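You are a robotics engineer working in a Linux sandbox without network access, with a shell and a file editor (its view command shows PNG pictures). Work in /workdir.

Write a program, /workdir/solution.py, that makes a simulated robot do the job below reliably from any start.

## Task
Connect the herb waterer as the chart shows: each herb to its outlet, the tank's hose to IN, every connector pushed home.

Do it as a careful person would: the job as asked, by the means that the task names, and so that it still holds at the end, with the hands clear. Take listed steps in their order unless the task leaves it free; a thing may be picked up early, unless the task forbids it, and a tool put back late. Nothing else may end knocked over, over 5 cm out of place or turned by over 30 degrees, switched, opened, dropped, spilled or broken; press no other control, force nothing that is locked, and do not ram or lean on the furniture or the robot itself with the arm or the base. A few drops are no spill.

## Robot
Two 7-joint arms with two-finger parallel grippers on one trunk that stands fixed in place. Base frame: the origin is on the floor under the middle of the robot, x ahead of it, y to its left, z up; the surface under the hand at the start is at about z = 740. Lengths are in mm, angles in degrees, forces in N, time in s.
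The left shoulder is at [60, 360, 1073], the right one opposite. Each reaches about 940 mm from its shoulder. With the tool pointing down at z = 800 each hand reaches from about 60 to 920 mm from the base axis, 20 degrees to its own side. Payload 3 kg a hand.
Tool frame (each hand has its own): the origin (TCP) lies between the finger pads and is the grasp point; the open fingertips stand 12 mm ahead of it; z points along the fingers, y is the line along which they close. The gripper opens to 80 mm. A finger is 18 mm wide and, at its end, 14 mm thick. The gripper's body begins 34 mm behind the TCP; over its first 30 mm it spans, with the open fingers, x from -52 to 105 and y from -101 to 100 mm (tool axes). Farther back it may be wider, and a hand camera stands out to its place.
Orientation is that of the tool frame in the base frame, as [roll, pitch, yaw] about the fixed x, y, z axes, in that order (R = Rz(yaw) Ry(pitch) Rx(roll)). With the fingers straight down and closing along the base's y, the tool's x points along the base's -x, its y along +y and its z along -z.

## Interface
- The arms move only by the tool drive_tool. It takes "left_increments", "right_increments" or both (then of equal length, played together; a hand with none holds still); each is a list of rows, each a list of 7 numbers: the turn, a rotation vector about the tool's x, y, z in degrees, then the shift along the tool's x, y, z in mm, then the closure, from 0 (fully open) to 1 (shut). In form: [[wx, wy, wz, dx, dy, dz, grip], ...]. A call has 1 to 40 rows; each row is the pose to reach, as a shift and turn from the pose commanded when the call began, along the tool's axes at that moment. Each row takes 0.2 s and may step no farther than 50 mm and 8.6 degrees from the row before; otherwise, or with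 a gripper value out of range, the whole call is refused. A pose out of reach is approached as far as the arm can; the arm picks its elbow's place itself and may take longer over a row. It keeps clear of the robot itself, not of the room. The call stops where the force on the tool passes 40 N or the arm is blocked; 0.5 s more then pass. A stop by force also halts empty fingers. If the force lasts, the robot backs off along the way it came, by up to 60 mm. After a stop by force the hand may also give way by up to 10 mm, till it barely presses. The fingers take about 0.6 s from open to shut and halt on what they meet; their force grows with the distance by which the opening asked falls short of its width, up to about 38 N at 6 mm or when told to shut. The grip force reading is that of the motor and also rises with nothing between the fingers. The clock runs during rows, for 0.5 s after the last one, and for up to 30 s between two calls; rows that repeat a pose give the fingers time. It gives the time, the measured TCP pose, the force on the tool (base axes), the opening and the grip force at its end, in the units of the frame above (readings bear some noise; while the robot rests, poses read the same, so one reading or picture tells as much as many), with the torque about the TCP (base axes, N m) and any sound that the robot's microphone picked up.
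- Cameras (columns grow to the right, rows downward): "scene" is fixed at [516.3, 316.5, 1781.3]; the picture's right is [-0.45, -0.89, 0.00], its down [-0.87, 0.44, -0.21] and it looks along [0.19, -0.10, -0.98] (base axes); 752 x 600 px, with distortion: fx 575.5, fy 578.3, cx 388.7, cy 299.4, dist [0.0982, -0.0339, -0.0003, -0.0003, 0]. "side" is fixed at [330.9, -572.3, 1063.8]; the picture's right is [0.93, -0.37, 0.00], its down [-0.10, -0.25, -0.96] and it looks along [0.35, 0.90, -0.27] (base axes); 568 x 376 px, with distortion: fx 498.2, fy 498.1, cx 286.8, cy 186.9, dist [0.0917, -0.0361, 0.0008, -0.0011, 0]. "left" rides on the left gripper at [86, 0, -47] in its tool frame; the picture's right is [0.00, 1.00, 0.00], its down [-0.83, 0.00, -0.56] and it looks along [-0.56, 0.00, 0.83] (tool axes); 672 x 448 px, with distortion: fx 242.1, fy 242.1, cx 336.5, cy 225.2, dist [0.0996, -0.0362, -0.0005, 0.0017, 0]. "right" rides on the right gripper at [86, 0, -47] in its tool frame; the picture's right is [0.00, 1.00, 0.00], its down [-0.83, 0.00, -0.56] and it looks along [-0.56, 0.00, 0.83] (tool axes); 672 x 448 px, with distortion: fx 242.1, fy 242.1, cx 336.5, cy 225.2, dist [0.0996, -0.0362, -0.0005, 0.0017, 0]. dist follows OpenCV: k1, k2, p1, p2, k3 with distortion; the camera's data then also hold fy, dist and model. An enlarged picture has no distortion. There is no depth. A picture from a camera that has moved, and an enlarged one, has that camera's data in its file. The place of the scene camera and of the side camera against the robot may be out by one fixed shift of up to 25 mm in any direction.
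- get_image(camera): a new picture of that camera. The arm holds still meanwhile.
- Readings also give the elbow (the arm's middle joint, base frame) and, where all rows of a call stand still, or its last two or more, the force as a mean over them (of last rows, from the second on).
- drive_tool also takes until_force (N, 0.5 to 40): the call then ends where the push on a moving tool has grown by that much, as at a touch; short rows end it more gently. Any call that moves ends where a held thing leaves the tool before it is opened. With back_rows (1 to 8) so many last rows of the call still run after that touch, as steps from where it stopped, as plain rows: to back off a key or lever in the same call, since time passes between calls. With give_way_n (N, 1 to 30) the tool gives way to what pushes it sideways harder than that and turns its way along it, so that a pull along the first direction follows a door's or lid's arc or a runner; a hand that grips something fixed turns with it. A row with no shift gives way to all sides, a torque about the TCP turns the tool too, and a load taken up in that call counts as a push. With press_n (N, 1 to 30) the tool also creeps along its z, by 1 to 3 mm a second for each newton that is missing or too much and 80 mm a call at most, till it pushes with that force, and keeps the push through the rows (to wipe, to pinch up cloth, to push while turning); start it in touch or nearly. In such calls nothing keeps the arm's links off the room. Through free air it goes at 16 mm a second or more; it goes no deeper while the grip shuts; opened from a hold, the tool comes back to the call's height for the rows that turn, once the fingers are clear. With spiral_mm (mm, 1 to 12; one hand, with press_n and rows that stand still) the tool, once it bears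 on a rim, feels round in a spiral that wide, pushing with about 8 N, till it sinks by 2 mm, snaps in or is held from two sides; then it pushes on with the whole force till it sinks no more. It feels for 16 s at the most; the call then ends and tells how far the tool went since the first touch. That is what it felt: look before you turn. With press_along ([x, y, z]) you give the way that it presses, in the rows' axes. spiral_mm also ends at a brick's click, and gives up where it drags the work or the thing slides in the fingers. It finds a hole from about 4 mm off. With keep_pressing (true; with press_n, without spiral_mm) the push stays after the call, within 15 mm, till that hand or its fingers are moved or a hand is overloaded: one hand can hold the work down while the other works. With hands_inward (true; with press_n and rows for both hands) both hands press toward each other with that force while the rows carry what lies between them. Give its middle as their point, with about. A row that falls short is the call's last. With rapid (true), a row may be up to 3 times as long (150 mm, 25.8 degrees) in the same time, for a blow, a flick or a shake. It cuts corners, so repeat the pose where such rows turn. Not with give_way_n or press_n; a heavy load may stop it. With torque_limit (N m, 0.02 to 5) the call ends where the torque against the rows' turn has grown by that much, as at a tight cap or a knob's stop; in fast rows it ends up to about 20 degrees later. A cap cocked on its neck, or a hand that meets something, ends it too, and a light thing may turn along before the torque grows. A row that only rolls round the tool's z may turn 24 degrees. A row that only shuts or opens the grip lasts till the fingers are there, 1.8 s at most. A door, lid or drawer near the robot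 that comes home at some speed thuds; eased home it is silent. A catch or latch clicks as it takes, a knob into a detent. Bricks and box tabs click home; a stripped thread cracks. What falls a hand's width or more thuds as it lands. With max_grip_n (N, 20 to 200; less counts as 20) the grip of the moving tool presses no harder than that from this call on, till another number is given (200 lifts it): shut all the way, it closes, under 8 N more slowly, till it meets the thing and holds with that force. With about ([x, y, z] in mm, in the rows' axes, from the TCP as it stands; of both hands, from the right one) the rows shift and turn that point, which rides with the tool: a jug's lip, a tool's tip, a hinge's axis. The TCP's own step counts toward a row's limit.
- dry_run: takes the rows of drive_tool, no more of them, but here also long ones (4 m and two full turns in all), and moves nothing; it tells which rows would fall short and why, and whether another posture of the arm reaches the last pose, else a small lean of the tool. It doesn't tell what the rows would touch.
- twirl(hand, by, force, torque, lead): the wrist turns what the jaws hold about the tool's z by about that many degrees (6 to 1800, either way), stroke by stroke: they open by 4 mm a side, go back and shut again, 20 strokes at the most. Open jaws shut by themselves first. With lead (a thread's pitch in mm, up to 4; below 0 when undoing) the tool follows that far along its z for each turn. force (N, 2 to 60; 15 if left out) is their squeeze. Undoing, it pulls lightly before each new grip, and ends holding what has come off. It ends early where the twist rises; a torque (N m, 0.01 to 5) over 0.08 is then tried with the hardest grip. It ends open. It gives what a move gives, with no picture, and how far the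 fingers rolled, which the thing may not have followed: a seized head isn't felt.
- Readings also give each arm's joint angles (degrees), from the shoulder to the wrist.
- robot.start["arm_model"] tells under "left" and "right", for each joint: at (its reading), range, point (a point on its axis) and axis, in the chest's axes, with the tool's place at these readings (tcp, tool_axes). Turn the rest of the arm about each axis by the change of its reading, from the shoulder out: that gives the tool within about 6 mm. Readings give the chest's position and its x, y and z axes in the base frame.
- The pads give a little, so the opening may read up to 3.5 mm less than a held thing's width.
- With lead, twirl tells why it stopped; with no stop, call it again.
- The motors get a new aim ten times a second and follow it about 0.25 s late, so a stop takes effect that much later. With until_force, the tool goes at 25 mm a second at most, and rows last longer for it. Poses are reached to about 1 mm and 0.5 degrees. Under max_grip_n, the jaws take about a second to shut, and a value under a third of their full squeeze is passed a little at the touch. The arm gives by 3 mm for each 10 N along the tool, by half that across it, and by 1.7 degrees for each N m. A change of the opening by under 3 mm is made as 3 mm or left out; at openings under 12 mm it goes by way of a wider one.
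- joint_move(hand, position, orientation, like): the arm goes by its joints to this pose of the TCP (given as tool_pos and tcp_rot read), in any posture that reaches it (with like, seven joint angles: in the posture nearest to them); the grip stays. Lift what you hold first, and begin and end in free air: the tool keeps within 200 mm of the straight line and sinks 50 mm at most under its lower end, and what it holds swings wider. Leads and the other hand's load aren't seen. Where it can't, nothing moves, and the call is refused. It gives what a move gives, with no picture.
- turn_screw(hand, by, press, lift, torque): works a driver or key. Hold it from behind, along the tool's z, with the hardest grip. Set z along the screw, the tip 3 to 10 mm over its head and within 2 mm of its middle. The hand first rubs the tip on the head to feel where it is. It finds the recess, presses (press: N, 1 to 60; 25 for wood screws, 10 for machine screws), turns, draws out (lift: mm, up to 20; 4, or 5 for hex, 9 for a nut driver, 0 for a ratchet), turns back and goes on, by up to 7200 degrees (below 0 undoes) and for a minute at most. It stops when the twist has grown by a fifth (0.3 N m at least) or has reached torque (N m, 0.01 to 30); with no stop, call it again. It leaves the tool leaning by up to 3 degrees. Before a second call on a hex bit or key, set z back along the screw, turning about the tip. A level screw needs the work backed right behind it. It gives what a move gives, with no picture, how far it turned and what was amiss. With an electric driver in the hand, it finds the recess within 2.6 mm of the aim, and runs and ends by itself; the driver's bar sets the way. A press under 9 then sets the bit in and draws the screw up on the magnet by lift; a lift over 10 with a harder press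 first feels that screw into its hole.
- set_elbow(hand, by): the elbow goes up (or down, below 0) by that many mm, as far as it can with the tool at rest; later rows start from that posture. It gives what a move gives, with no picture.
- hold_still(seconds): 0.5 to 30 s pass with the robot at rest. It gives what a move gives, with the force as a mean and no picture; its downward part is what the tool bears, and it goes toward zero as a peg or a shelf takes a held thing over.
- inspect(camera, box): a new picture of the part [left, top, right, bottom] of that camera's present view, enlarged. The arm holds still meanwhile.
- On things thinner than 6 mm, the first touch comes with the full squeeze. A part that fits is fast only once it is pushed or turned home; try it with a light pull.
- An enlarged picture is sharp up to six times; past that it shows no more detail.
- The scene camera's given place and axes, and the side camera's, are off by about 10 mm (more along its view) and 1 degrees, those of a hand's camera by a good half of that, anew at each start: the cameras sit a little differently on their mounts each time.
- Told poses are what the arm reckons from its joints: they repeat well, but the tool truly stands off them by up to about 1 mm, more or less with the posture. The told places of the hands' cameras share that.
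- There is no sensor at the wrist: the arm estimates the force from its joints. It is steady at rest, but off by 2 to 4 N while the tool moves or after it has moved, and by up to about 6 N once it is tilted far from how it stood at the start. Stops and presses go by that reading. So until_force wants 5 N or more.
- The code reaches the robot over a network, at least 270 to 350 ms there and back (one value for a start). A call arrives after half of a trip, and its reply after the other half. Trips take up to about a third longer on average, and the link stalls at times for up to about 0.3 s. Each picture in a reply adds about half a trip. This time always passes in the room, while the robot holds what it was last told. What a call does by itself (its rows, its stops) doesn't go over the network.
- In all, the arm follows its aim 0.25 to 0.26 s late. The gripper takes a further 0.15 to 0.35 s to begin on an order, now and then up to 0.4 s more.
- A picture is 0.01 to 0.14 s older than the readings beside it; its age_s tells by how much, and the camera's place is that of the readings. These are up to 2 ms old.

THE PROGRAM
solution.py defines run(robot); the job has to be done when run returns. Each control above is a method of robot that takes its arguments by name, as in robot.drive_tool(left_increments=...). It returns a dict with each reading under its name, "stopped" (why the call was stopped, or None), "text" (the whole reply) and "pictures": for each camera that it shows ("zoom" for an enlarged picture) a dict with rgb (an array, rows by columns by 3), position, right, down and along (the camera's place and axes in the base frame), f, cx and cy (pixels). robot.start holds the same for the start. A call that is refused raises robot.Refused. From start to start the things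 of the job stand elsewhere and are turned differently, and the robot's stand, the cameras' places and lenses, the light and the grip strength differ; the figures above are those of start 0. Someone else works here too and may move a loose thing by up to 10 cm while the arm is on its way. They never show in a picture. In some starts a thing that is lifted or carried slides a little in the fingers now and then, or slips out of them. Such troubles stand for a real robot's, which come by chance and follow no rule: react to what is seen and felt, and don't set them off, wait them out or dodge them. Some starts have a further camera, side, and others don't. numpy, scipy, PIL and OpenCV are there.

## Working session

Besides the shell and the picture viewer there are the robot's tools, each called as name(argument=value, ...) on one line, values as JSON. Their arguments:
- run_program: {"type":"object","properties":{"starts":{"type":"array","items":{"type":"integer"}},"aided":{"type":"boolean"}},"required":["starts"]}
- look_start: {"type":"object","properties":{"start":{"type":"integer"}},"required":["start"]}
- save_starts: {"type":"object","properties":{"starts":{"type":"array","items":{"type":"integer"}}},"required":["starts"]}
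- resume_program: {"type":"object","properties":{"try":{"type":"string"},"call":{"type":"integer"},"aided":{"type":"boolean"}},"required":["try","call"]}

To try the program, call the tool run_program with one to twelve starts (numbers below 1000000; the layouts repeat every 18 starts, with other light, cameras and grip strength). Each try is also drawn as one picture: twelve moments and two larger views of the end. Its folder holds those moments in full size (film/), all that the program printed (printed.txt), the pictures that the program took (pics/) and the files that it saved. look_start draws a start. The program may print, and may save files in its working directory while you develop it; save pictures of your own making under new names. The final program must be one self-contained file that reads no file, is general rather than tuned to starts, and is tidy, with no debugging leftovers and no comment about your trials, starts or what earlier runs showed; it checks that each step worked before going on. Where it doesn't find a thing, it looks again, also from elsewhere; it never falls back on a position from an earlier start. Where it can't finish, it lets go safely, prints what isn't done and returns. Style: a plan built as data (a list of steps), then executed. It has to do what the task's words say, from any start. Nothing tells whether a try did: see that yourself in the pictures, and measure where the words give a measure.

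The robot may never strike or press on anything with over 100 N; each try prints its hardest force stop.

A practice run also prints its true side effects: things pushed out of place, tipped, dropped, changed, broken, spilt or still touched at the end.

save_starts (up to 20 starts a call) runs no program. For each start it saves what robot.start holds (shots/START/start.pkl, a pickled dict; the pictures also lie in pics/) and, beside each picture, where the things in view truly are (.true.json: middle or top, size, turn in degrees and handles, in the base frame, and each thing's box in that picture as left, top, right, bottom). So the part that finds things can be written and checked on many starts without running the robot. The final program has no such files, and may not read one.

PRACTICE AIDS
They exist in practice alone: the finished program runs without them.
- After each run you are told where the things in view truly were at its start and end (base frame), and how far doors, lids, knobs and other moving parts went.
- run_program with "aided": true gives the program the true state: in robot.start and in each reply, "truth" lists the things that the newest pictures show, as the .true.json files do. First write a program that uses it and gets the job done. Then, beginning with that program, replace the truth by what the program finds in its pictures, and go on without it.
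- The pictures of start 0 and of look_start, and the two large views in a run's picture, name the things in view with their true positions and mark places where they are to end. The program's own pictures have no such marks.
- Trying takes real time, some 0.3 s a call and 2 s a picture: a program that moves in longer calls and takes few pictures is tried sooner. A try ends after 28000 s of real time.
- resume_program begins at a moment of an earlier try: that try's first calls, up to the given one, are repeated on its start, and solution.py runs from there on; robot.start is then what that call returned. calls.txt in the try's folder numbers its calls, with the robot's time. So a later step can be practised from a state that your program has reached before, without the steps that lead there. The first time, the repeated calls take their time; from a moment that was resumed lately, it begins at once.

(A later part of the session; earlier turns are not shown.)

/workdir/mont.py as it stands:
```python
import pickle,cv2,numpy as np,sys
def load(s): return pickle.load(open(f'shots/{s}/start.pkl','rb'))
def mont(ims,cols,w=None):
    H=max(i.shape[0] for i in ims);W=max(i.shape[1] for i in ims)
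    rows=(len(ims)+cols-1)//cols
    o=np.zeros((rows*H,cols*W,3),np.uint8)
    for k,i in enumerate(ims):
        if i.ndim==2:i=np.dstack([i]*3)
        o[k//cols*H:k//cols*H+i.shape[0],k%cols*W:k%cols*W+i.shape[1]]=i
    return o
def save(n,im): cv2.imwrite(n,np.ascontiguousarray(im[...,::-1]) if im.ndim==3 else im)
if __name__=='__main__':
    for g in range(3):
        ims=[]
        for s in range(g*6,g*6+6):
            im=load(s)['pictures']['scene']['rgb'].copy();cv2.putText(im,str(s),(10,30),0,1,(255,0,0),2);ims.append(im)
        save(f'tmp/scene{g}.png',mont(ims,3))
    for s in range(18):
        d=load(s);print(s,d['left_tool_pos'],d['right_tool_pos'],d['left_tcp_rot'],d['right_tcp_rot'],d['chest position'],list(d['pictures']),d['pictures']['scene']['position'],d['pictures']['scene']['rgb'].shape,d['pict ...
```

View /workdir/tmp/scene0.png

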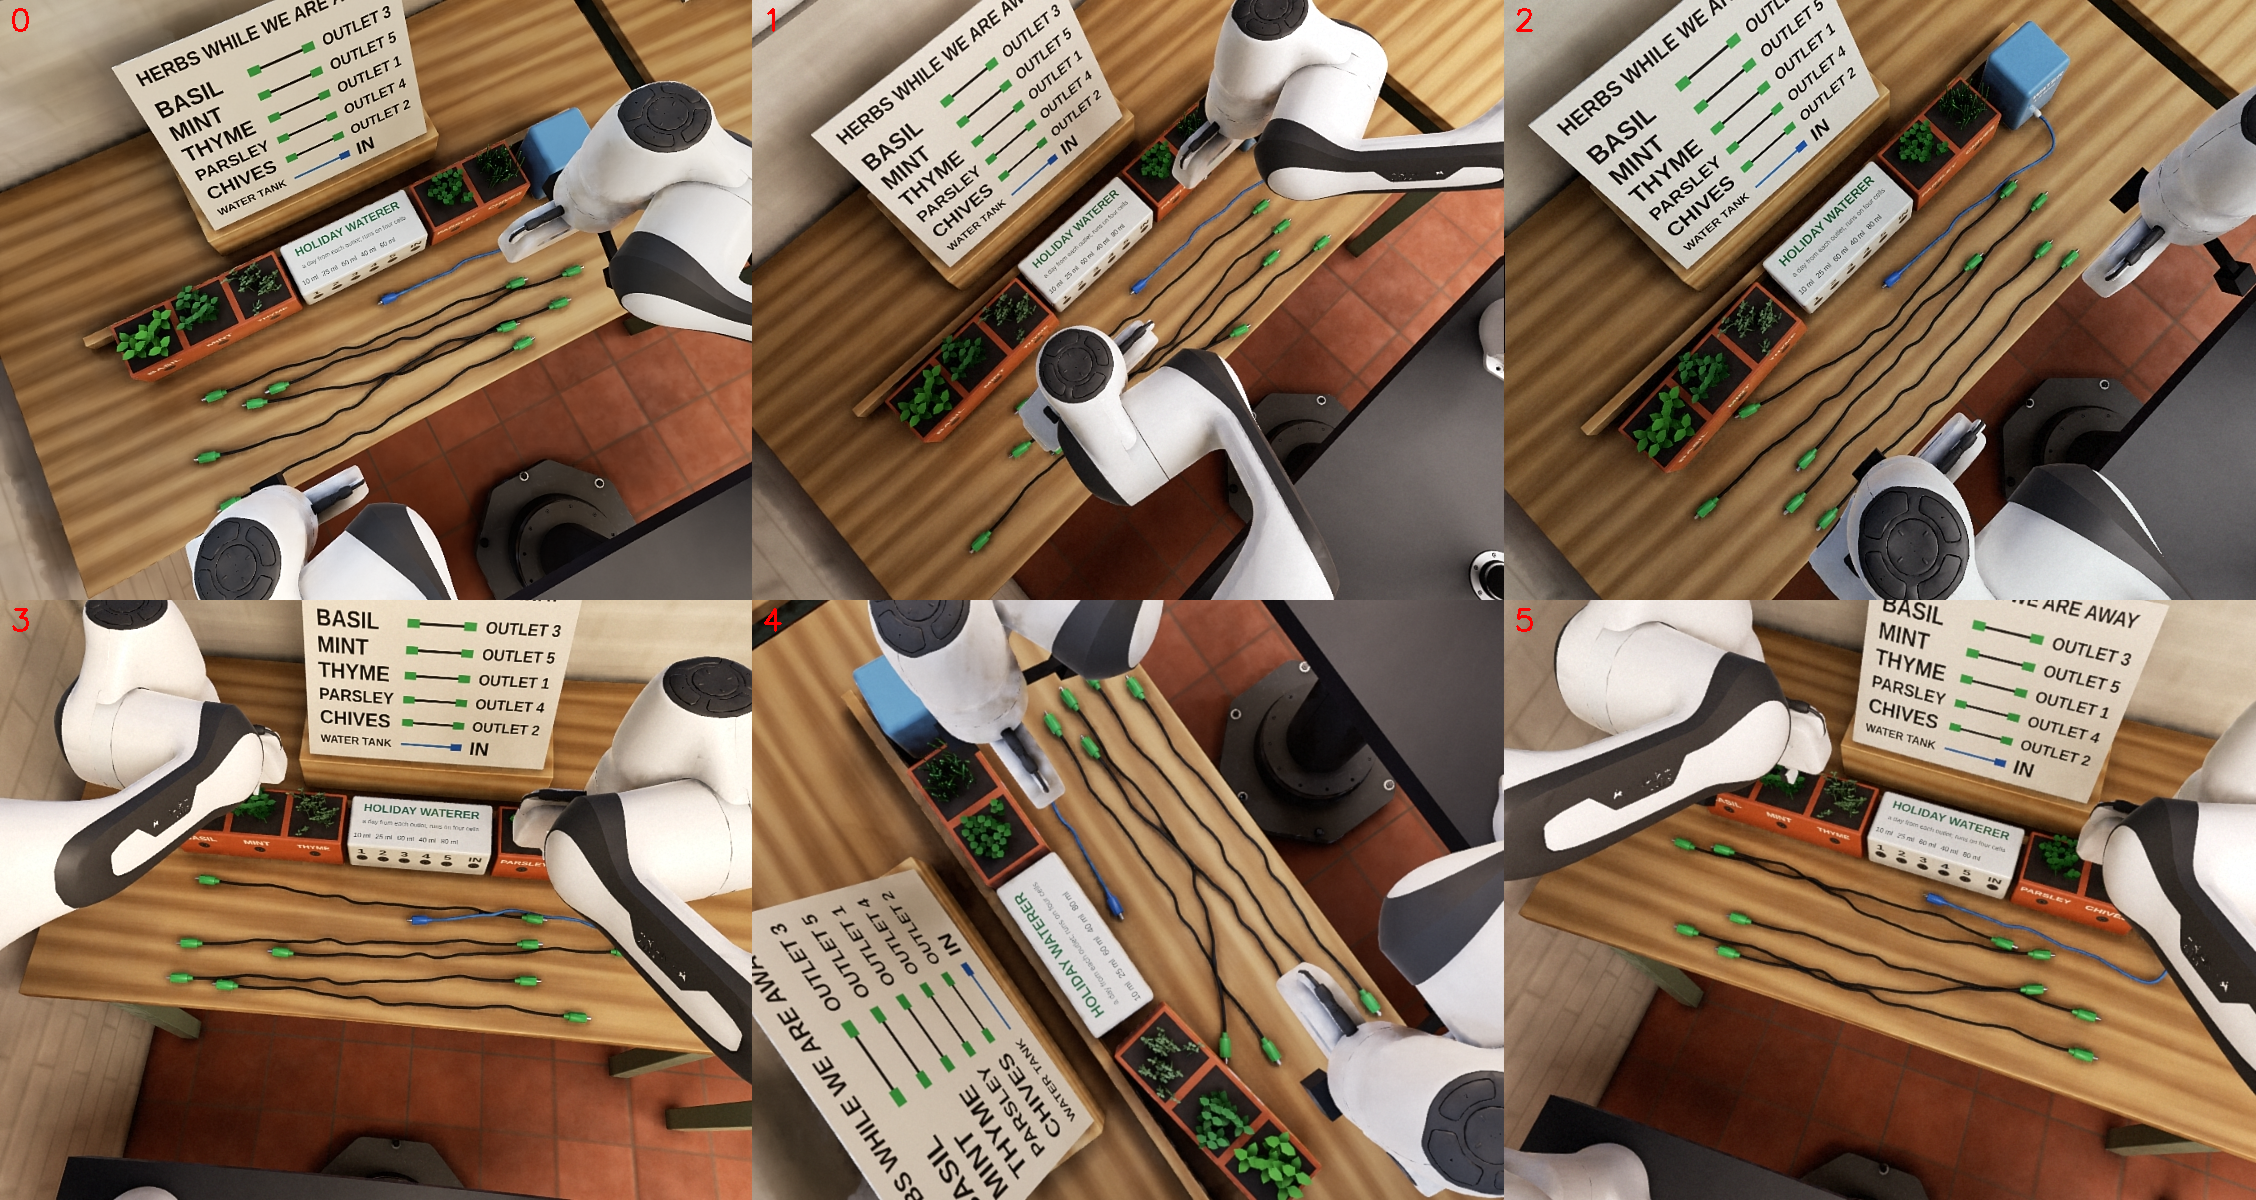

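View /workdir/tmp/scene1.png

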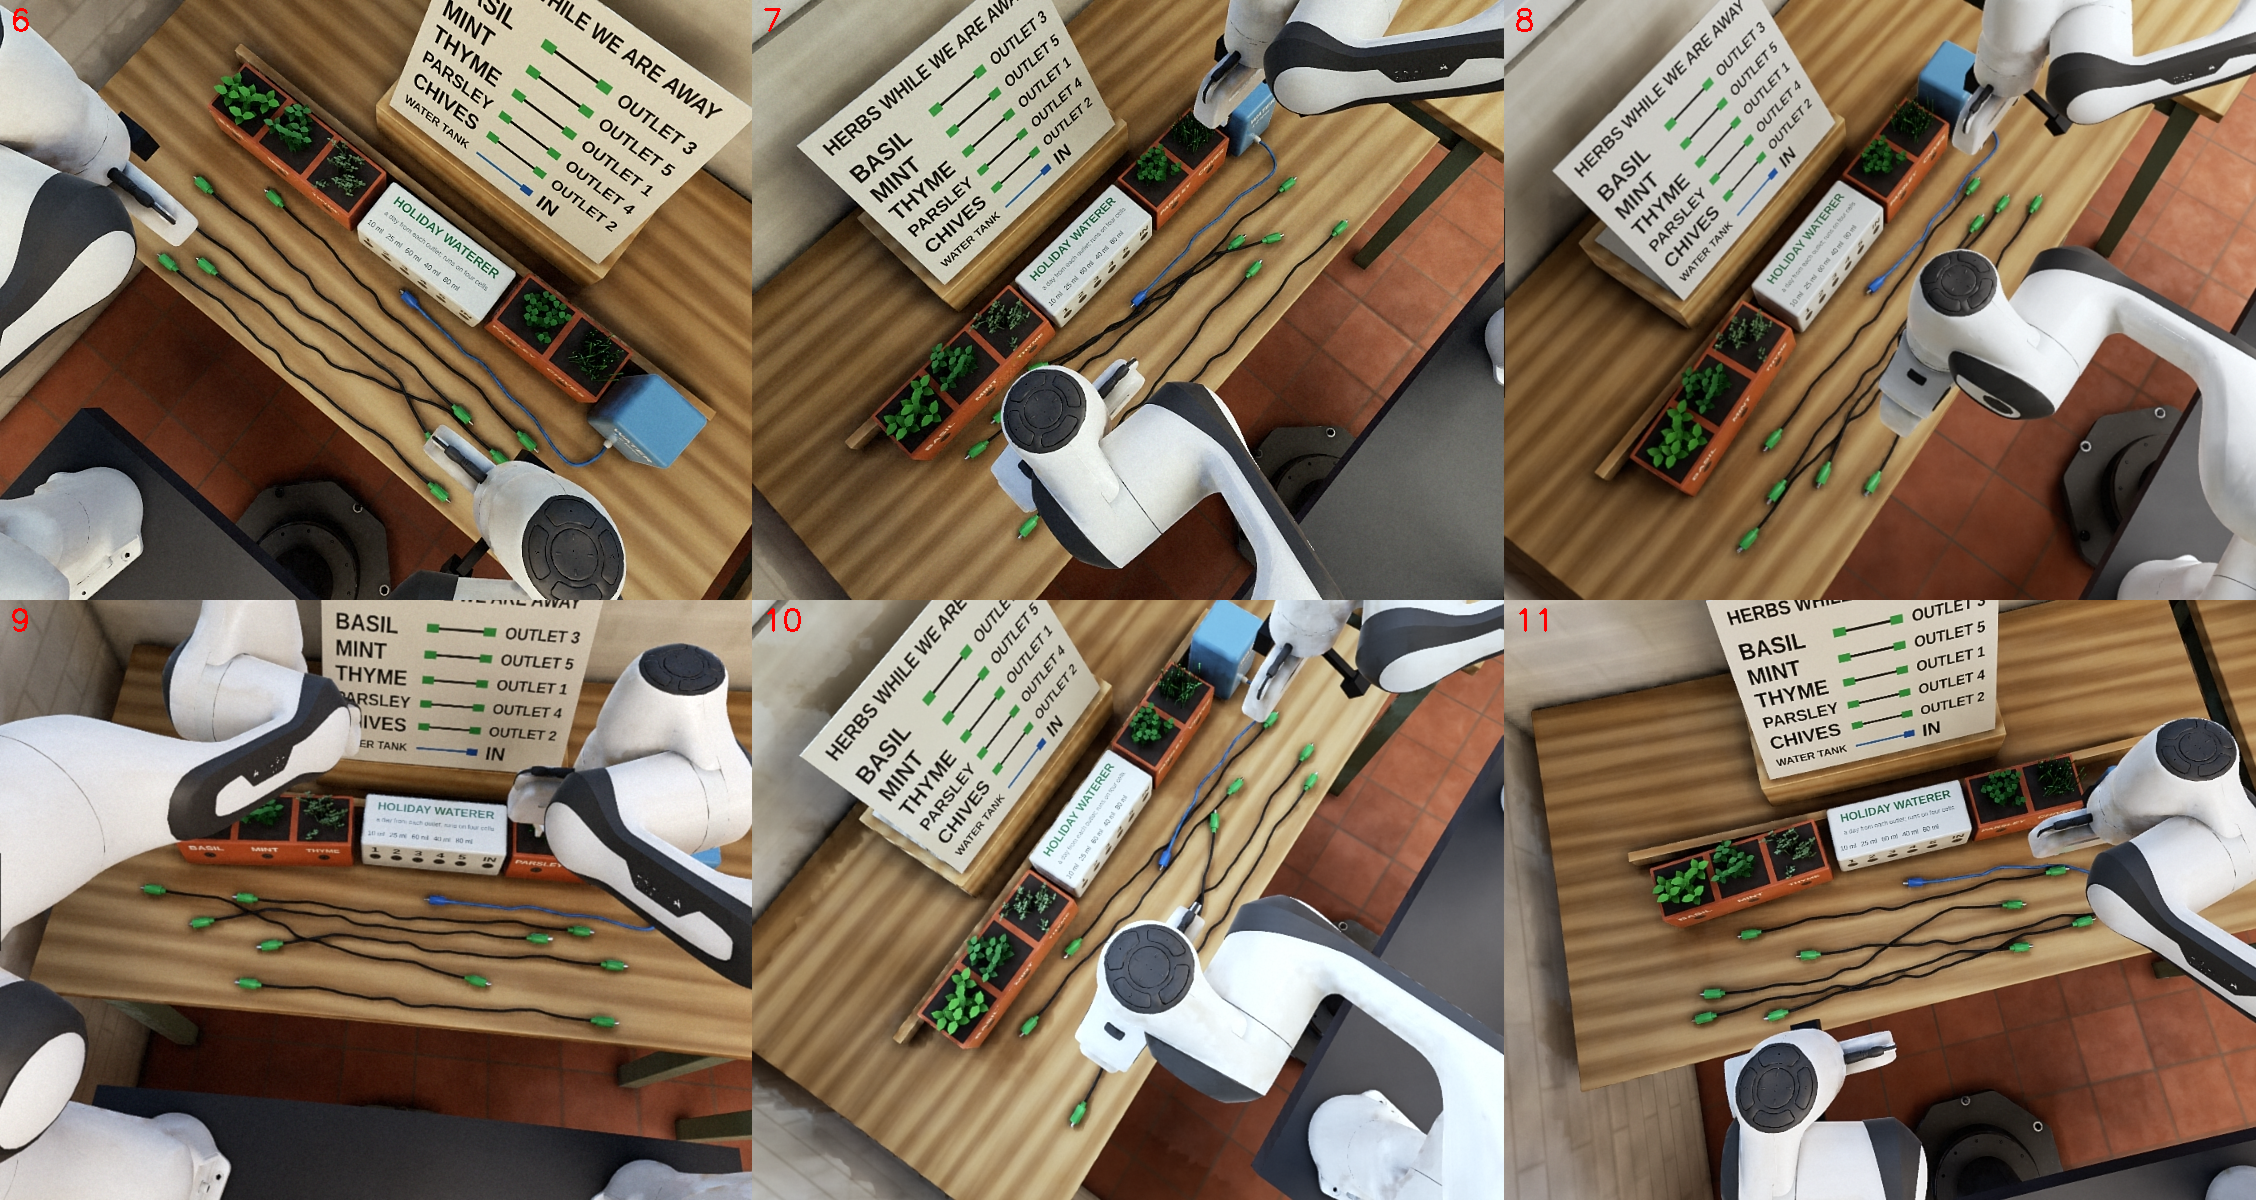

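View /workdir/tmp/scene2.png

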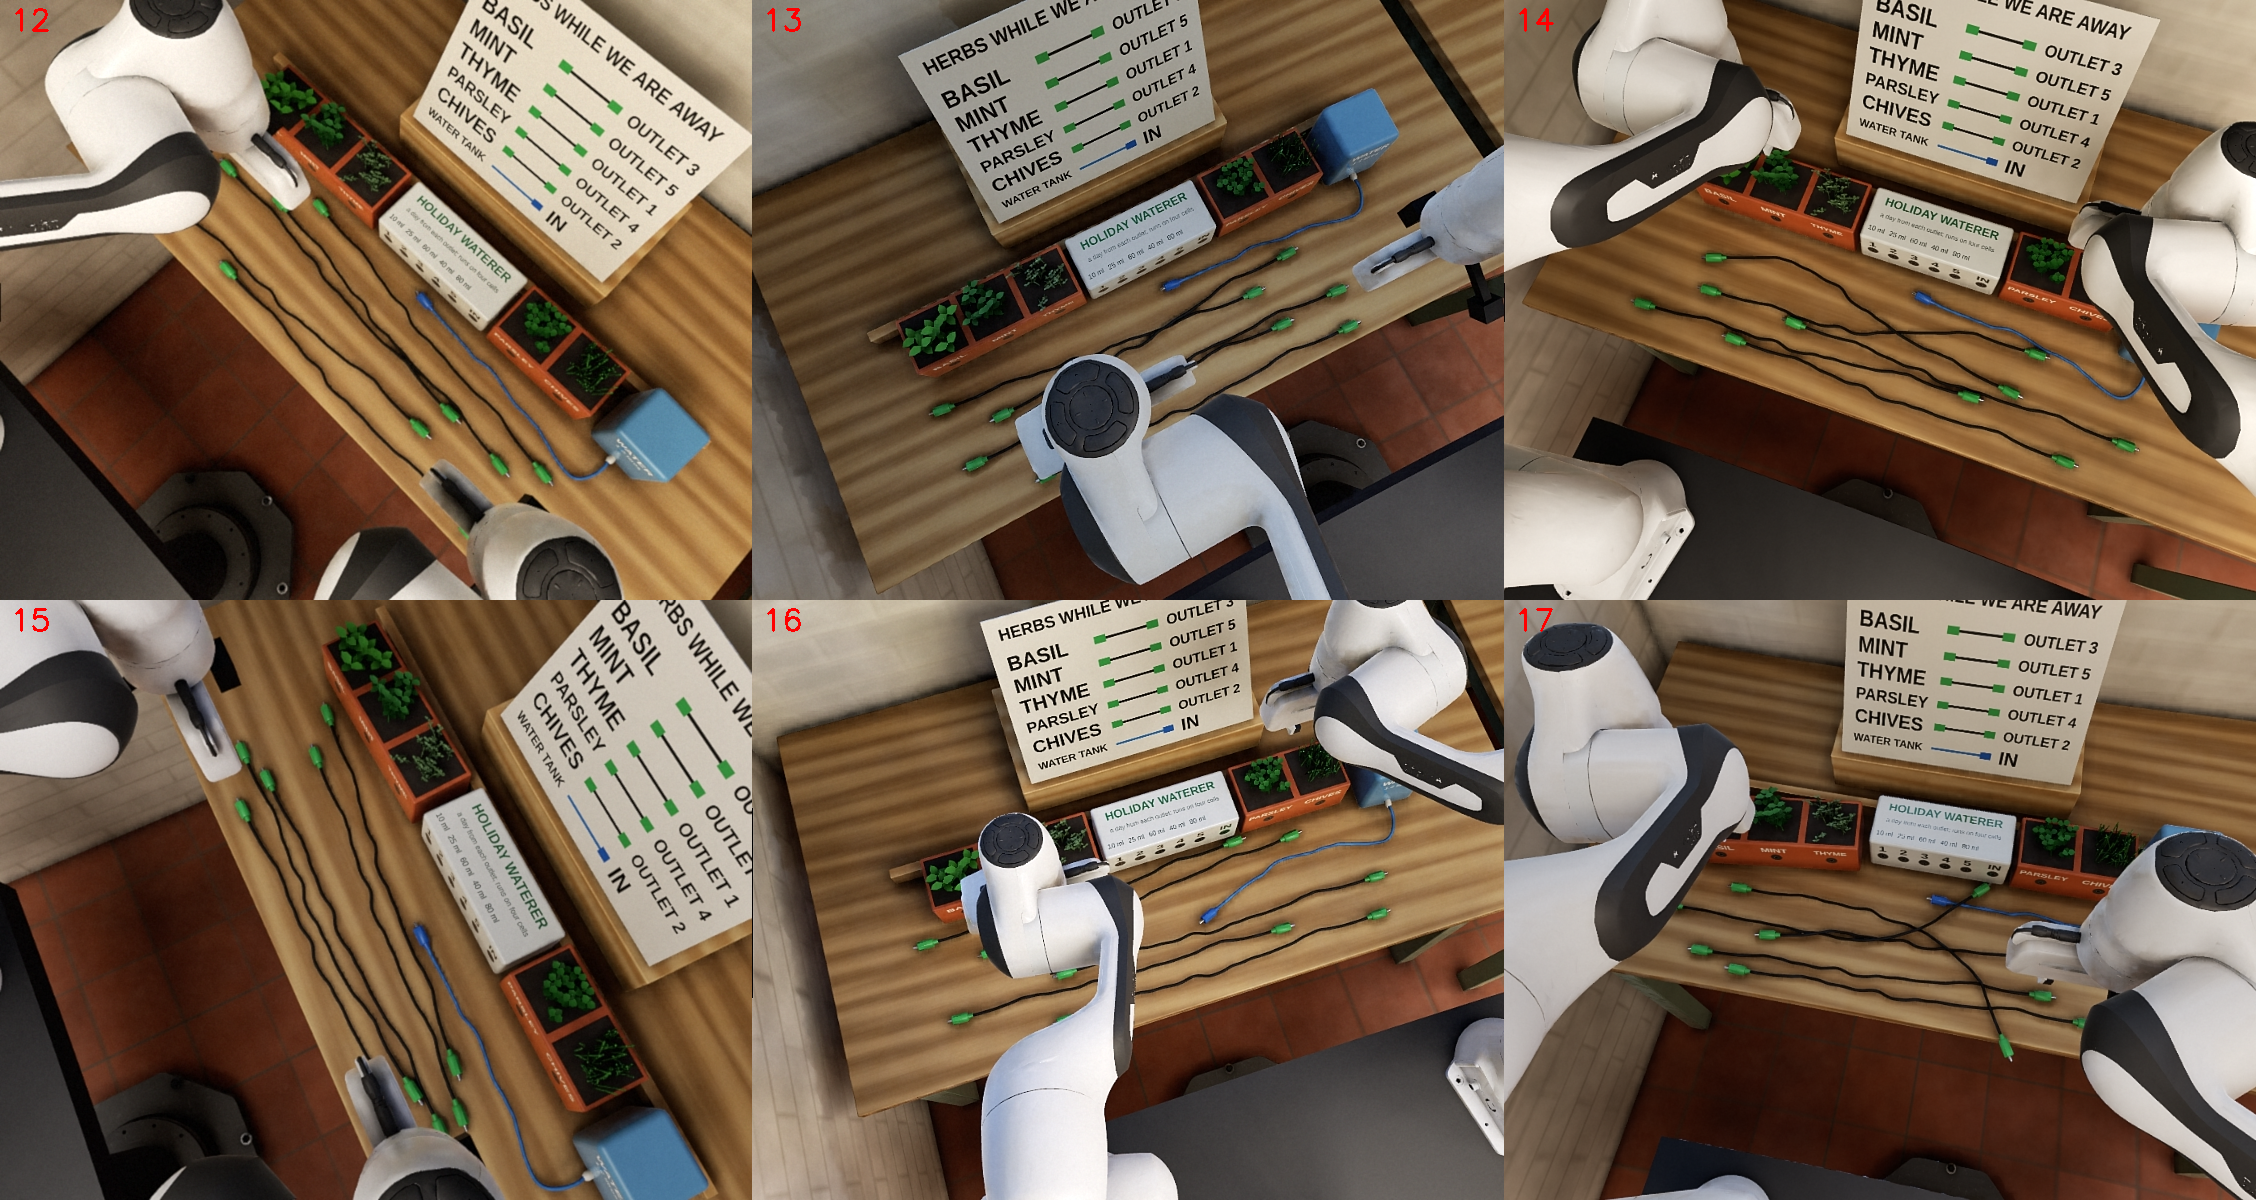

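```bash
cd /workdir; cat > t1.py <<'E'
import json
from mont import *
for s in range(18):
    T={}
    for c in ['scene','left','right','side']:
        for t in json.load(open(f'shots/{s}/pics/000_{c}.true.json'))['things']:
            T[(t['name'],tuple(t['centre']))]=t
    g=[(int(k[1][0]),int(k[1][1]),int(k[1][2])) for k in T if k[0]=='green connector']
    print(s,sorted(g,key=lambda a:a[1]>200),[t['corners'][:2] for k,t in T.items() if k[0]=='blue hose'],set(k[0] for k in T)-{'green connector','black tube','blue hose'})
ims=[cv2.resize(load(s)['pictures']['side']['rgb'],None,fx=1.3,fy=1.3,interpolation=cv2.INTER_CUBIC) for s in range(6)]
save('tmp/side.png',mont(ims,3))
E
python3 t1.py
```

```text
0 [(536, -2, 748), (576, 9, 748), (571, -98, 748), (614, -152, 748), (642, -46, 748), (526, 592, 748), (615, 595, 748), (662, 485, 748), (668, 439, 748), (707, 544, 748)] [[[754.0, -209.0, 760.0], [723.0, 164.0, 748.0]]] set()
1 [(428, -235, 748), (418, 2, 748), (504, -206, 748), (474, -144, 748), (560, -206, 748), (464, 357, 748), (479, 589, 748), (499, 386, 748), (545, 442, 748), (599, 386, 748)] [[[649.0, -311.0, 760.0], [612.0, 61.0, 748.0]]] set()
2 [(433, -112, 748), (476, -92, 748), (540, -151, 748), (546, 9, 748), (593, -130, 748), (424, 482, 748), (477, 501, 748), (513, 442, 748), (572, 602, 748), (637, 456, 748)] [[[646.0, -261.0, 760.0], [623.0, 112.0, 748.0]]] set()
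3 [(434, -283, 748), (488, -203, 748), (554, -366, 748), (554, -207, 748), (601, -215, 748), (437, 310, 748), (444, 389, 748), (502, 226, 748), (505, 385, 748), (626, 378, 748)] [[[638.0, -402.0, 760.0], [584.0, -32.0, 748.0]]] set()
4 [(430, -171, 748), (476, -223, 748), (522, -215, 748), (539, -136, 748), (565, -198, 748), (425, 423, 748), (468, 371, 748), (639, 351, 748), (500, 454, 748), (586, 395, 748)] [[[653.0, -308.0, 760.0], [648.0, 65.0, 748.0]]] set()
5 [(463, -253, 748), (540, -160, 748), (525, -247, 748), (602, -159, 748), (602, -96, 748), (442, 340, 748), (457, 421, 748), (503, 346, 748), (616, 427, 748), (605, 497, 748)] [[[668.0, -355.0, 760.0], [642.0, 17.0, 748.0]]] set()
6 [(423, -44, 748), (475, 10, 748), (526, -90, 748), (543, 1, 748), (576, -106, 748), (427, 550, 748), (503, 595, 748), (463, 495, 748), (567, 594, 748), (628, 485, 748)] [[[648.0, -203.0, 760.0], [636.0, 171.0, 748.0]]] set()
7 [(428, -319, 748), (494, -149, 748), (557, -326, 748), (552, -169, 748), (507, -219, 749), (450, 274, 748), (484, 444, 748), (660, 256, 748), (635, 419, 748), (647, 351, 748)] [[[654.0, -353.0, 760.0], [613.0, 18.0, 748.0]]] set()
8 [(578, -127, 748), (589, 54, 748), (628, -93, 748), (645, -31, 748), (693, -92, 748), (531, 464, 748), (642, 645, 748), (604, 499, 748), (651, 563, 748), (707, 501, 748)] [[[763.0, -211.0, 760.0], [724.0, 157.0, 748.0]]] set()
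9 [(331, -303, 748), (379, -94, 748), (429, -324, 748), (464, -198, 748), (486, -270, 748), (339, 291, 748), (492, 485, 748), (408, 266, 748), (439, 390, 748), (492, 323, 748)] [[[560.0, -408.0, 760.0], [519.0, -37.0, 748.0]]] set()
10 [(437, -164, 748), (550, 6, 748), (475, -212, 748), (553, -77, 748), (568, -233, 748), (448, 429, 748), (466, 583, 748), (516, 377, 748), (622, 512, 748), (637, 356, 748)] [[[650.0, -268.0, 760.0], [592.0, 102.0, 749.0]]] set()
11 [(582, -245, 748), (562, -120, 748), (588, -322, 748), (642, -129, 748), (686, -226, 748), (547, 347, 748), (573, 473, 748), (639, 269, 748), (612, 451, 748), (703, 367, 748)] [[[724.0, 22.0, 748.0], [724.0, 22.0, 748.0]]] set()
12 [(528, -325, 748), (590, -164, 748), (679, -353, 748), (643, -183, 748), (639, -295, 748), (548, 268, 748), (564, 428, 748), (745, 237, 748), (679, 410, 748), (699, 295, 748)] [[[764.0, -411.0, 760.0], [749.0, -37.0, 748.0]]] set()
13 [(426, -66, 748), (483, 36, 748), (493, -81, 748), (557, 54, 748), (595, -36, 748), (439, 528, 748), (514, 629, 748), (530, 512, 748), (624, 645, 748), (567, 556, 748)] [[[660.0, -210.0, 760.0], [638.0, 163.0, 748.0]]] set()
14 [(343, -266, 748), (394, -92, 748), (402, -352, 748), (424, -153, 748), (502, -179, 748), (356, 328, 748), (364, 501, 748), (417, 241, 748), (484, 421, 748), (424, 404, 748)] [[[532.0, 19.0, 748.0], [532.0, 19.0, 748.0]]] set()
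15 [(566, -162, 748), (597, -69, 748), (608, -131, 748), (666, -63, 748), (642, -126, 748), (544, 432, 748), (583, 523, 748), (599, 462, 748), (734, 526, 748), (686, 466, 748)] [[[755.0, -265.0, 760.0], [708.0, 106.0, 748.0]]] set()
16 [(357, -268, 748), (384, -95, 748), (424, -290, 748), (567, -69, 748), (546, -172, 748), (346, 326, 748), (405, 498, 748), (425, 303, 748), (552, 524, 748), (504, 421, 748)] [[[541.0, -360.0, 760.0], [455.0, 5.0, 748.0]]] set()
17 [(452, -136, 748), (485, -62, 748), (556, -166, 748), (661, 63, 748), (388, -11, 746), (434, 458, 748), (457, 531, 748), (504, 424, 748), (529, 609, 749), (584, 498, 748)] [[[669.0, -255.0, 760.0], [626.0, 116.0, 747.0]]] set()
```

View /workdir/tmp/side.png

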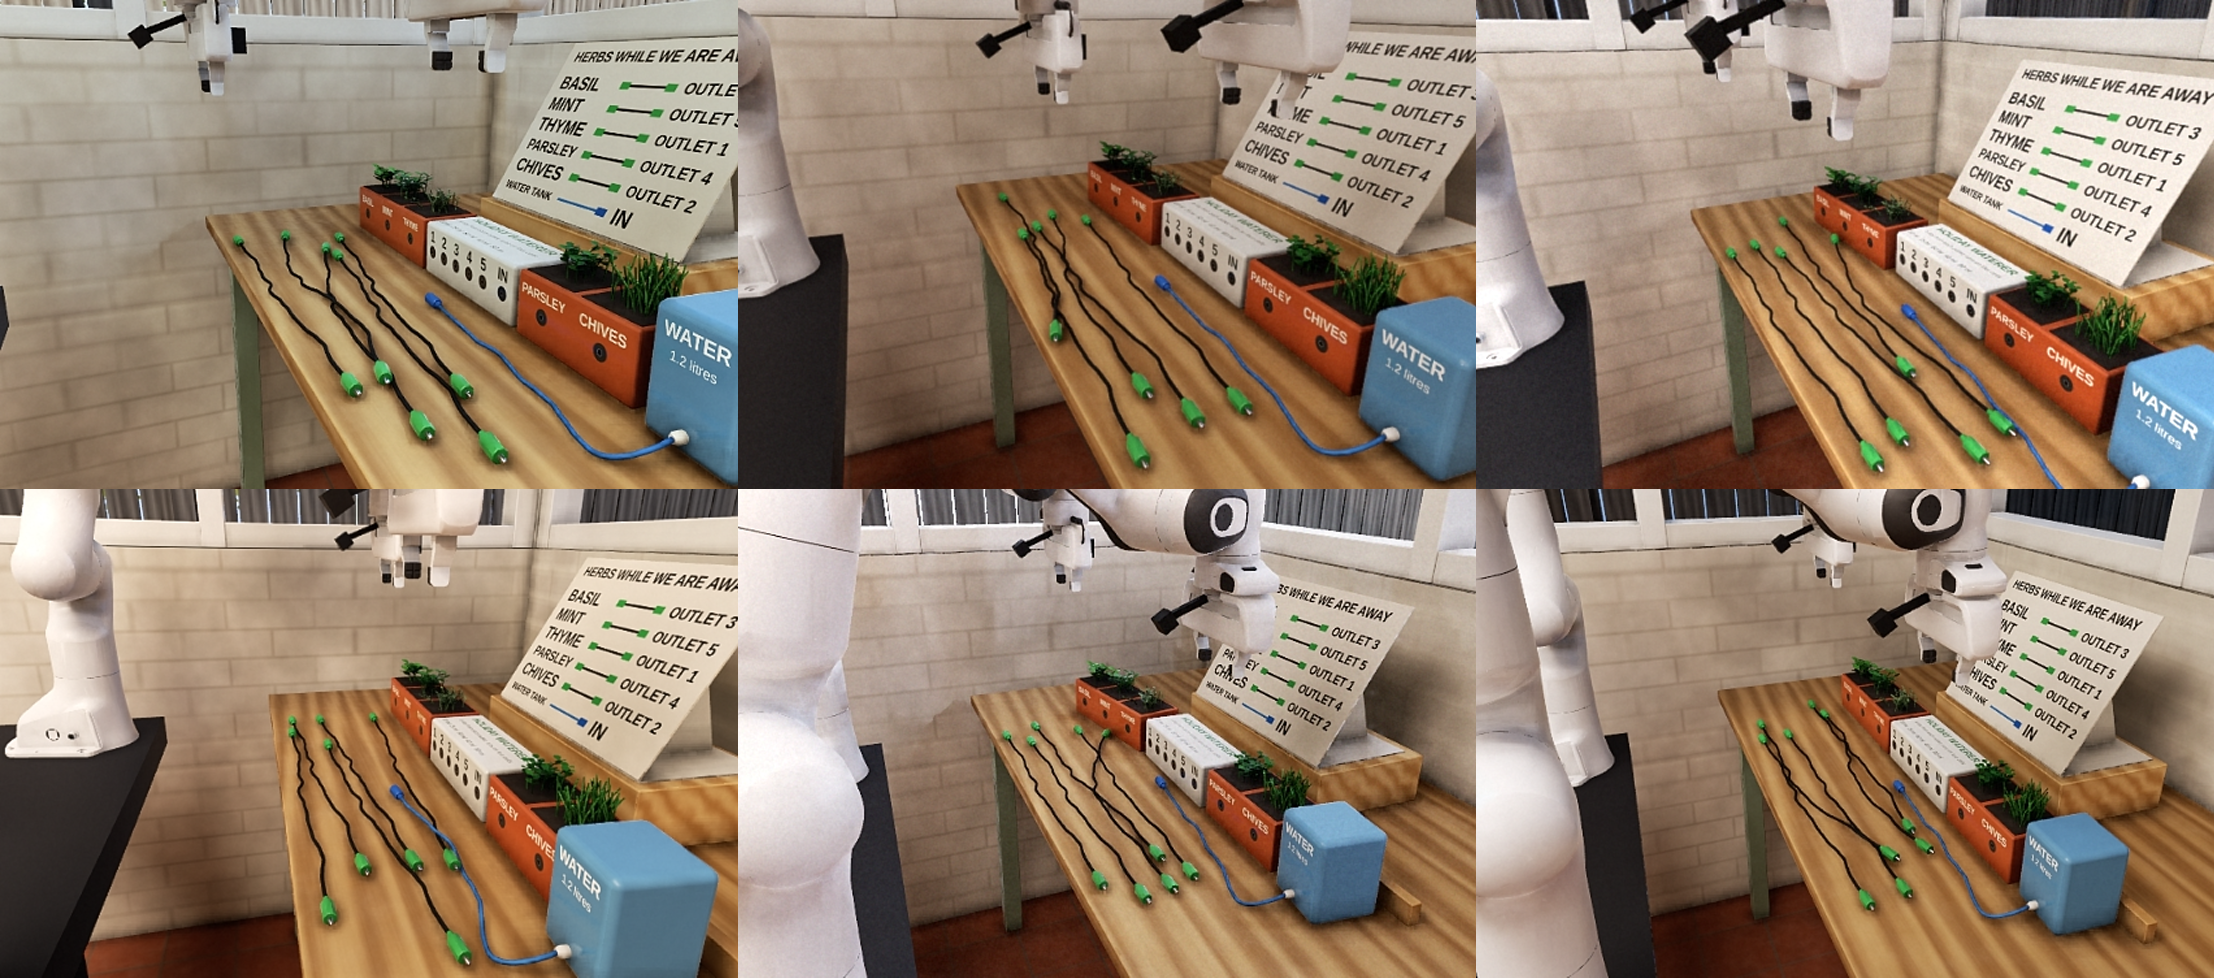

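```bash
cd /workdir; cat > solution.py <<'E'
import numpy as np, pickle, time
from scipy.spatial.transform import Rotation as Rot
def pose(r,h): return np.array(r[h+'_tool_pos'],float), Rot.from_euler('xyz',r[h+'_tcp_rot'],degrees=True).as_matrix()
def ori(yaw=0,tilt=0):
    return (Rot.from_euler('z',yaw,degrees=True)*Rot.from_euler('y',-tilt,degrees=True)).as_matrix()@np.diag([-1.,1,-1])
def run(robot):
    S={'r':robot.start}
    def go(h,p,R,g=0):
        p0,R0=pose(S['r'],h)
        d=R0.T@(np.array(p)-p0); w=Rot.from_matrix(R0.T@R).as_rotvec(degrees=True)
        n=int(max(np.linalg.norm(d)/40,np.linalg.norm(w)/7))+1
        rows=[[*(w*k/n),*(d*k/n),g] for k in range(1,n+1)]
        t=time.time()
        S['r']=robot.drive_tool(**{h+'_increments':[[float(x) for x in r] for r in rows]})
        print(S['r']['text'],list(S['r'].get('pictures',{})),time.time()-t)
    def pic(c,box=None):
        t=time.time()
        r=robot.get_image(camera=c) if box is None else robot.inspect(camera=c,box=box)
        print(r['text'][:300],{k:{a:(b.shape if a=='rgb' else b) for a,b in v.items()} for k,v in r['pictures'].items()},time.time()-t)
    go('left',[450,560,1000],ori())
    go('right',[700,100,900],ori())
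    pic('right'); pic('right',[168,112,504,336])
    go('right',[700,100,810],ori(0,15))
    pic('right'); pic('right',[168,112,504,336]); pic('side'); pic('side',[150,30,450,230])
    go('right',[642,-46,900],ori(-90,0))
    go('right',[642,-46,800],ori(-90,0))
    pic('right'); pic('right',[236,200,436,400]);pic('side');pic('scene');pic('scene',[300,200,500,400])
    go('right',[642,-46,900],ori(-90,0),1)
    go('right',[560,-146,900],ori(0,0),0.8)
    pic('right');pic('side');pic('side',[250,0,550,250])
    print(robot.dry_run(right_increments=[[0,0,0,-600,0,0,0]]))
E
```

```text
(no output)
```

run_program(starts=[0], aided=true)

```text
start 0: the program ran to its end; ended at 22 s after 22 calls; force stops 0; side effects: none; picture: runs/002_start0/film.png
truly, at the start (base frame, mm): black tube middle [531.0, 295.0, 743.0]; green connector middle [526.0, 592.0, 748.0], turned 169.0 degrees; green connector middle [536.0, -2.0, 748.0], turned 177.0 degrees; black tube middle [590.0, 303.0, 745.0]; green connector middle [615.0, 595.0, 748.0], turned -1.0 degrees; green connector middle [576.0, 9.0, 748.0], turned -158.0 degrees; black tube middle [601.0, 196.0, 743.0]; green connector middle [662.0, 485.0, 748.0], turned 122.0 degrees; green connector middle [571.0, -98.0, 748.0], turned 154.0 degrees; black tube middle [641.0, 144.0, 743.0]; green connector middle [668.0, 439.0, 748.0], turned 160.0 degrees; green connector middle [614.0, -152.0, 748.0], turned 170.0 degrees; black tube middle [673.0, 249.0, 743.0]; green connector middle [707.0, 544.0, 748.0], turned 153.0 degrees; green connector middle [642.0, -46.0, 748.0], turned 163.0 degrees; blue hose middle [717.0, -43.0, 745.0]
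truly, at the end (base frame, mm): black tube middle [531.0, 295.0, 743.0]; green connector middle [526.0, 592.0, 748.0], turned 169.0 degrees; green connector middle [536.0, -2.0, 748.0], turned 177.0 degrees; black tube middle [590.0, 303.0, 745.0]; green connector middle [615.0, 595.0, 748.0], turned -1.0 degrees; green connector middle [576.0, 9.0, 748.0], turned -158.0 degrees; black tube middle [601.0, 196.0, 743.0]; green connector middle [662.0, 485.0, 748.0], turned 122.0 degrees; green connector middle [571.0, -98.0, 748.0], turned 154.0 degrees; black tube middle [641.0, 144.0, 743.0]; green connector middle [668.0, 439.0, 748.0], turned 160.0 degrees; green connector middle [614.0, -152.0, 748.0], turned 170.0 degrees; black tube middle [673.0, 249.0, 743.0]; green connector middle [707.0, 544.0, 748.0], turned 153.0 degrees; green connector middle [642.0, -46.0, 748.0], turned 163.0 degrees; blue hose middle [717.0, -43.0, 745.0]
95.0, 743.0], 'corners': [[536.0, 19.0, 748.0], [526.0, 571.0, 748.0], [526.0, 571.0, 748.0], [536.0, 19.0, 748.0]], 'top_z': 748.0}, {'name': 'green connector', 'centre': [526.0, 592.0, 748.0], 'size': [15.0, 15.0, 46.0], 'yaw': 169.0, 'tilt': 90, 'foot_top_z': [740.0, 755.0]}, {'name': 'green connector', 'centre': [536.0, -2.0, 748.0], 'size': [15.0, 15.0, 46.0], 'yaw': 177.0, 'tilt': 90, 'foot_top_z': [740.0, 755.0]}, {'name': 'black tube', 'centre': [590.0, 303.0, 745.0], 'corners': [[580.0, 30.0, 749.0], [610.0, 575.0, 748.0], [610.0, 575.0, 748.0], [580.0, 30.0, 749.0]], 'top_z': 749.0}, {'name': 'green connector', 'centre': [615.0, 595.0, 748.0], 'size': [15.0, 15.0, 46.0], 'yaw': -1.0, 'tilt': 90, 'foot_top_z': [740.0, 755.0]}, {'name': 'green connector', 'centre': [576.0, 9.0, 748.0], 'size': [15.0, 15.0, 46.0], 'yaw': -158.0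, 'tilt': 88, 'foot_top_z': [739.0, 757.0]}, {'name': 'black tube', 'centre': [601.0, 196.0, 743.0], 'corners': [[655.0, 466.0, 748.0], [655.0, 466.0, 748.0], [573.0, -78.0, 748.0], [573.0, -78.0, 748.0]], 'top_z': 748.0}, {'name': 'green connector', 'centre': [662.0, 485.0, 748.0], 'size': [15.0, 15.0, 46.0], 'yaw': 122.0, 'tilt': 90, 'foot_top_z': [740.0, 755.0]}, {'name': 'green connector', 'centre': [571.0, -98.0, 748.0], 'size': [15.0, 15.0, 46.0], 'yaw': 154.0, 'tilt': 90, 'foot_top_z': [740.0, 755.0]}, {'name': 'black tube', 'centre': [641.0, 144.0, 743.0], 'corners': [[666.0, 419.0, 748.0], [666.0, 419.0, 748.0], [616.0, -131.0, 748.0], [616.0, -131.0, 748.0]], 'top_z': 748.0}, {'name': 'green connector', 'centre': [668.0, 439.0, 748.0], 'size': [15.0, 15.0, 46.0], 'yaw': 160.0, 'tilt': 90, 'foot_top_z': [740.0, 755.0]}, {'name': 'green connector', 'centre': [614.0, -152.0, 748.0], 'size': [15.0, 15.0, 46.0], 'yaw': 170.0, 'tilt': 90, 'foot_top_z': [740.0, 755.0]}, {'name': 'black tube', 'centre': [673.0, 249.0, 743.0], 'corners': [[704.0, 523.0, 748.0], [704.0, 523.0, 748.0], [644.0, -26.0, 748.0], [644.0, -26.0, 748.0]], 'top_z': 748.0}, {'name': 'green connector', 'centre': [707.0, 544.0, 748.0], 'size': [15.0, 15.0, 46.0], 'yaw': 153.0, 'tilt': 90, 'foot_top_z': [740.0, 755.0]}, {'name': 'green connector', 'centre': [642.0, -46.0, 748.0], 'size': [15.0, 15.0, 46.0], 'yaw': 163.0, 'tilt': 90, 'foot_top_z': [740.0, 755.0]}, {'name': 'blue hose', 'centre': [717.0, -43.0, 745.0], 'corners': [[754.0, -209.0, 760.0], [723.0, 164.0, 748.0], [723.0, 164.0, 748.0], [704.0, -199.0, 747.0]], 'top_z': 760.0}], 'pictures': {}}
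```

```bash
cd /workdir; ls runs/002_start0 runs/002_start0/*/; cat runs/002_start0/calls.txt | cut -c1-200; cut -c1-700 runs/002_start0/printed.txt | head -70
```

```text
runs/002_start0:
calls.txt
film
film.png
pics
printed.txt
solution.py

runs/002_start0/film/:
00_0s.png
01_0s.png
02_6s.png
03_6s.png
04_12s.png
05_12s.png
06_15s.png
07_15s.png
08_20s.png
09_20s.png
10_22s.png
11_22s.png

runs/002_start0/pics/:
000_left.json
000_left.png
000_right.json
000_right.png
000_scene.json
000_scene.png
000_side.json
000_side.png
003_right.json
003_right.png
004_zoom.json
004_zoom.png
007_right.json
007_right.png
008_zoom.json
008_zoom.png
009_side.json
009_side.png
010_zoom.json
010_zoom.png
014_right.json
014_right.png
015_zoom.json
015_zoom.png
016_side.json
016_side.png
017_scene.json
017_scene.png
018_zoom.json
018_zoom.png
022_right.json
022_right.png
023_side.json
023_side.png
024_zoom.json
024_zoom.png
1 1.6 s drive_tool
2 3.6 s drive_tool
3 3.9 s get_image
4 4.4 s inspect
5 6.1 s drive_tool
6 6.5 s get_image
7 7.0 s inspect
8 7.5 s get_image
9 8.0 s inspect
10 11.5 s drive_tool
11 13.2 s drive_tool
12 13.5 s get_image
13 14.0 s inspect
14 14.4 s get_image
15 14.9 s get_image
16 15.4 s inspect
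17 17.0 s drive_tool
18 20.4 s drive_tool
19 20.8 s get_image
20 21.2 s get_image
21 21.8 s inspect
22 22.2 s dry_run
clock: 1.6
left_tool_pos: [449.9, 560.4, 1000.5]
left_tcp_rot: [-179.9, 0.1, 180.0]
left_force: [0.1, -1.1, 0.3]
left_moment: [0.11, -0.14, -0.08]
left_opening: 80.0
left_finger_force: 0.1
left_joint angles: [-20.1, -13.4, -7.2, 144.7, -2.0, 48.6, -25.8]
left_elbow: [62.0, 372.0, 1399.2]
right_tool_pos: [640.3, -29.0, 1075.3]
right_tcp_rot: [-180.0, 0.2, 180.0]
right_force: [-0.2, 0.2, 0.6]
right_moment: [-0.08, -0.12, 0.02]
right_opening: 80.0
right_finger_force: 0.2
right_joint angles: [26.4, 21.2, 4.0, 89.2, -1.6, 69.6, 30.6]
right_elbow: [228.1, -270.0, 1338.1]
left joints allow a turn about the tool's z of: [190.0, -150.0]
chest position: [-0.1, -0.2, 1073.0]
chest axes: [[1.0, 0.0, 0.0], [0.0, 1.0, 0.0002], [0.0, -0.0002, 1.0]] [] 1.4059765338897705
clock: 3.6
left_tool_pos: [449.4, 559.8, 1000.6]
left_tcp_rot: [180.0, 0.1, 180.0]
left_force: [-0.5, -0.5, 0.1]
left_moment: [-0.04, -0.1, -0.11]
left_opening: 80.0
left_finger_force: 0.0
left_joint angles: [-20.1, -13.4, -7.1, 144.8, -2.2, 48.5, -25.5]
left_elbow: [62.0, 372.0, 1399.2]
right_tool_pos: [700.1, 100.4, 900.9]
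right_tcp_rot: [-180.0, 0.2, 180.0]
right_force: [1.7, -0.2, -0.4]
right_moment: [0.11, 0.24, 0.09]
right_opening: 80.0
right_finger_force: 0.1
right_joint angles: [33.5, 58.4, 4.2, 52.8, -4.0, 68.8, 37.2]
right_elbow: [317.0, -181.9, 1169.2]
right joints allow a turn about the tool's z of: [90.0, -260.0]
chest position: [-0.3, -0.2, 1073.0]
chest axes: [[1.0, 0.0, 0.0002], [0.0, 1.0, 0.0001], [-0.0002, -0.0001, 1.0]] [] 1.7940175533294678
taken {'right': {'position': array([612.1,  99.9, 947.1]), 'right': array([-0.0017,  1.    ,  0.0013]), 'down': array([8.252e-01, 7.000e-04, 5.649e-01]), 'along': array([ 0.5649,  0.002 , -0.8252]), 'f': 242.1, 'cx': 336.5, 'cy': 225.2, 'fy': 242.1, 'dist': array([ 0.0996, -0.0362, -0.0005,  0.0017,  0.    ]), 'model': 'radial', 'age_s': 0.028, 'rgb': (448, 672, 3)}} 1.130683422088623
2.04 times; it has an f, cx and cy of its own {'zoom': {'position': array([612.1,  99.8, 947. ]), 'right': array([-0.0015,  1.    ,  0.0016]), 'down': array([8.252e-01, 4.000e-04, 5.649e-01]), 'along': array([ 0.5649,  0.0021, -0.8252]), 'f': 493.4, 'cx': 337.8, 'cy': 226.1, 'age_s': 0.021, 'rgb': (448, 672, 3)}} 0.9030210971832275
clock: 6.1
left_tool_pos: [449.6, 560.0, 1000.2]
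left_tcp_rot: [180.0, 0.0, 180.0]
left_force: [0.0, -0.3, -0.3]
left_moment: [-0.05, -0.08, -0.06]
left_opening: 80.0
left_finger_force: 0.0
left_joint angles: [-20.1, -13.4, -7.1, 144.8, -2.2, 48.5, -25.5]
left_elbow: [62.0, 372.0, 1399.2]
right_tool_pos: [699.1, 100.9, 809.4]
right_tcp_rot: [179.9, 14.7, 179.9]
right_force: [1.0, -1.1, 1.0]
right_moment: [0.22, 0.08, 0.12]
right_opening: 80.0
right_finger_force: 0.1
right_joint angles: [38.3, 57.4, -2.0, 72.0, -11.2, 39.4, 45.5]
right_elbow: [304.9, -170.1, 1173.9]
right joints allow a turn about the tool's z of: [90.0, -270.0]
chest position: [0.0, -0.0, 1073.0]
chest axes: [[1.0, 0.0, -0.0001], [0.0, 1.0, 0.0], [0.0001, 0.0, 1.0]] [] 1.5979607105255127
taken {'right': {'position': array([602.1,  99.7, 833.5]), 'right': array([4.0e-04, 1.0e+00, 3.5e-03]), 'down': array([ 0.6569, -0.0028,  0.754 ]), 'along': array([ 0.754 ,  0.0021, -0.6569]), 'f': 242.1, 'cx': 336.5, 'cy': 225.2, 'fy': 242.1, 'dist': array([ 0.0996, -0.0362, -0.0005,  0.0017,  0.    ]), 'model': 'radial', 'age_s': 0.044, 'rgb': (448, 672, 3)}} 1.3309087753295898
2.04 times; it has an f, cx and cy of its own {'zoom': {'position': array([602.1,  99.6, 833.5]), 'right': array([5.0e-04, 1.0e+00, 3.4e-03]), 'down': array([ 0.6571, -0.0028,  0.7538]), 'along': array([ 0.7538,  0.0019, -0.6571]), 'f': 493.4, 'cx': 337.8, 'cy': 226.1, 'age_s': 0.023, 'rgb': (448, 672, 3)}} 1.0583217144012451
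taken {'side': {'position': array([ 330.9, -572.3, 1063.8]), 'right': array([ 0.9309, -0.3653,  0.    ]), 'down': array([-0.0984, -0.2509, -0.963 ]), 'along': array([ 0.3518,  0.8965, -0.2695]), 'f': 498.2, 'cx': 286.8, 'cy': 186.9, 'fy': 498.1, 'dist': array([ 0.0917, -0.0361,  0.0008, -0.0011,  0.    ]), 'model': 'radial', 'age_s': 0.086, 'rgb': (376, 568, 3)}} 1.0316662788391113
1.89 times; it has an f, cx and cy of its own {'zoom': {'position': array([ 330.9, -572.3, 1063.8]), 'right': array([ 0.9309, -0.3653,  0.    ]), 'down': array([-0.0984, -0.2509, -0.963 ]), 'along': array([ 0.3518,  0.8965, -0.2695]), 'f': 943.6, 'cx': 259.2, 'cy': 294.8, 'age_s': 0.092, 'rgb': (377, 568, 3)}} 0.8294029235839844
clock: 11.5
left_tool_pos: [449.9, 559.9, 1000.2]
left_tcp_rot: [180.0, 0.0, 180.0]
left_force: [-0.1, 0.8, -0.7]
```

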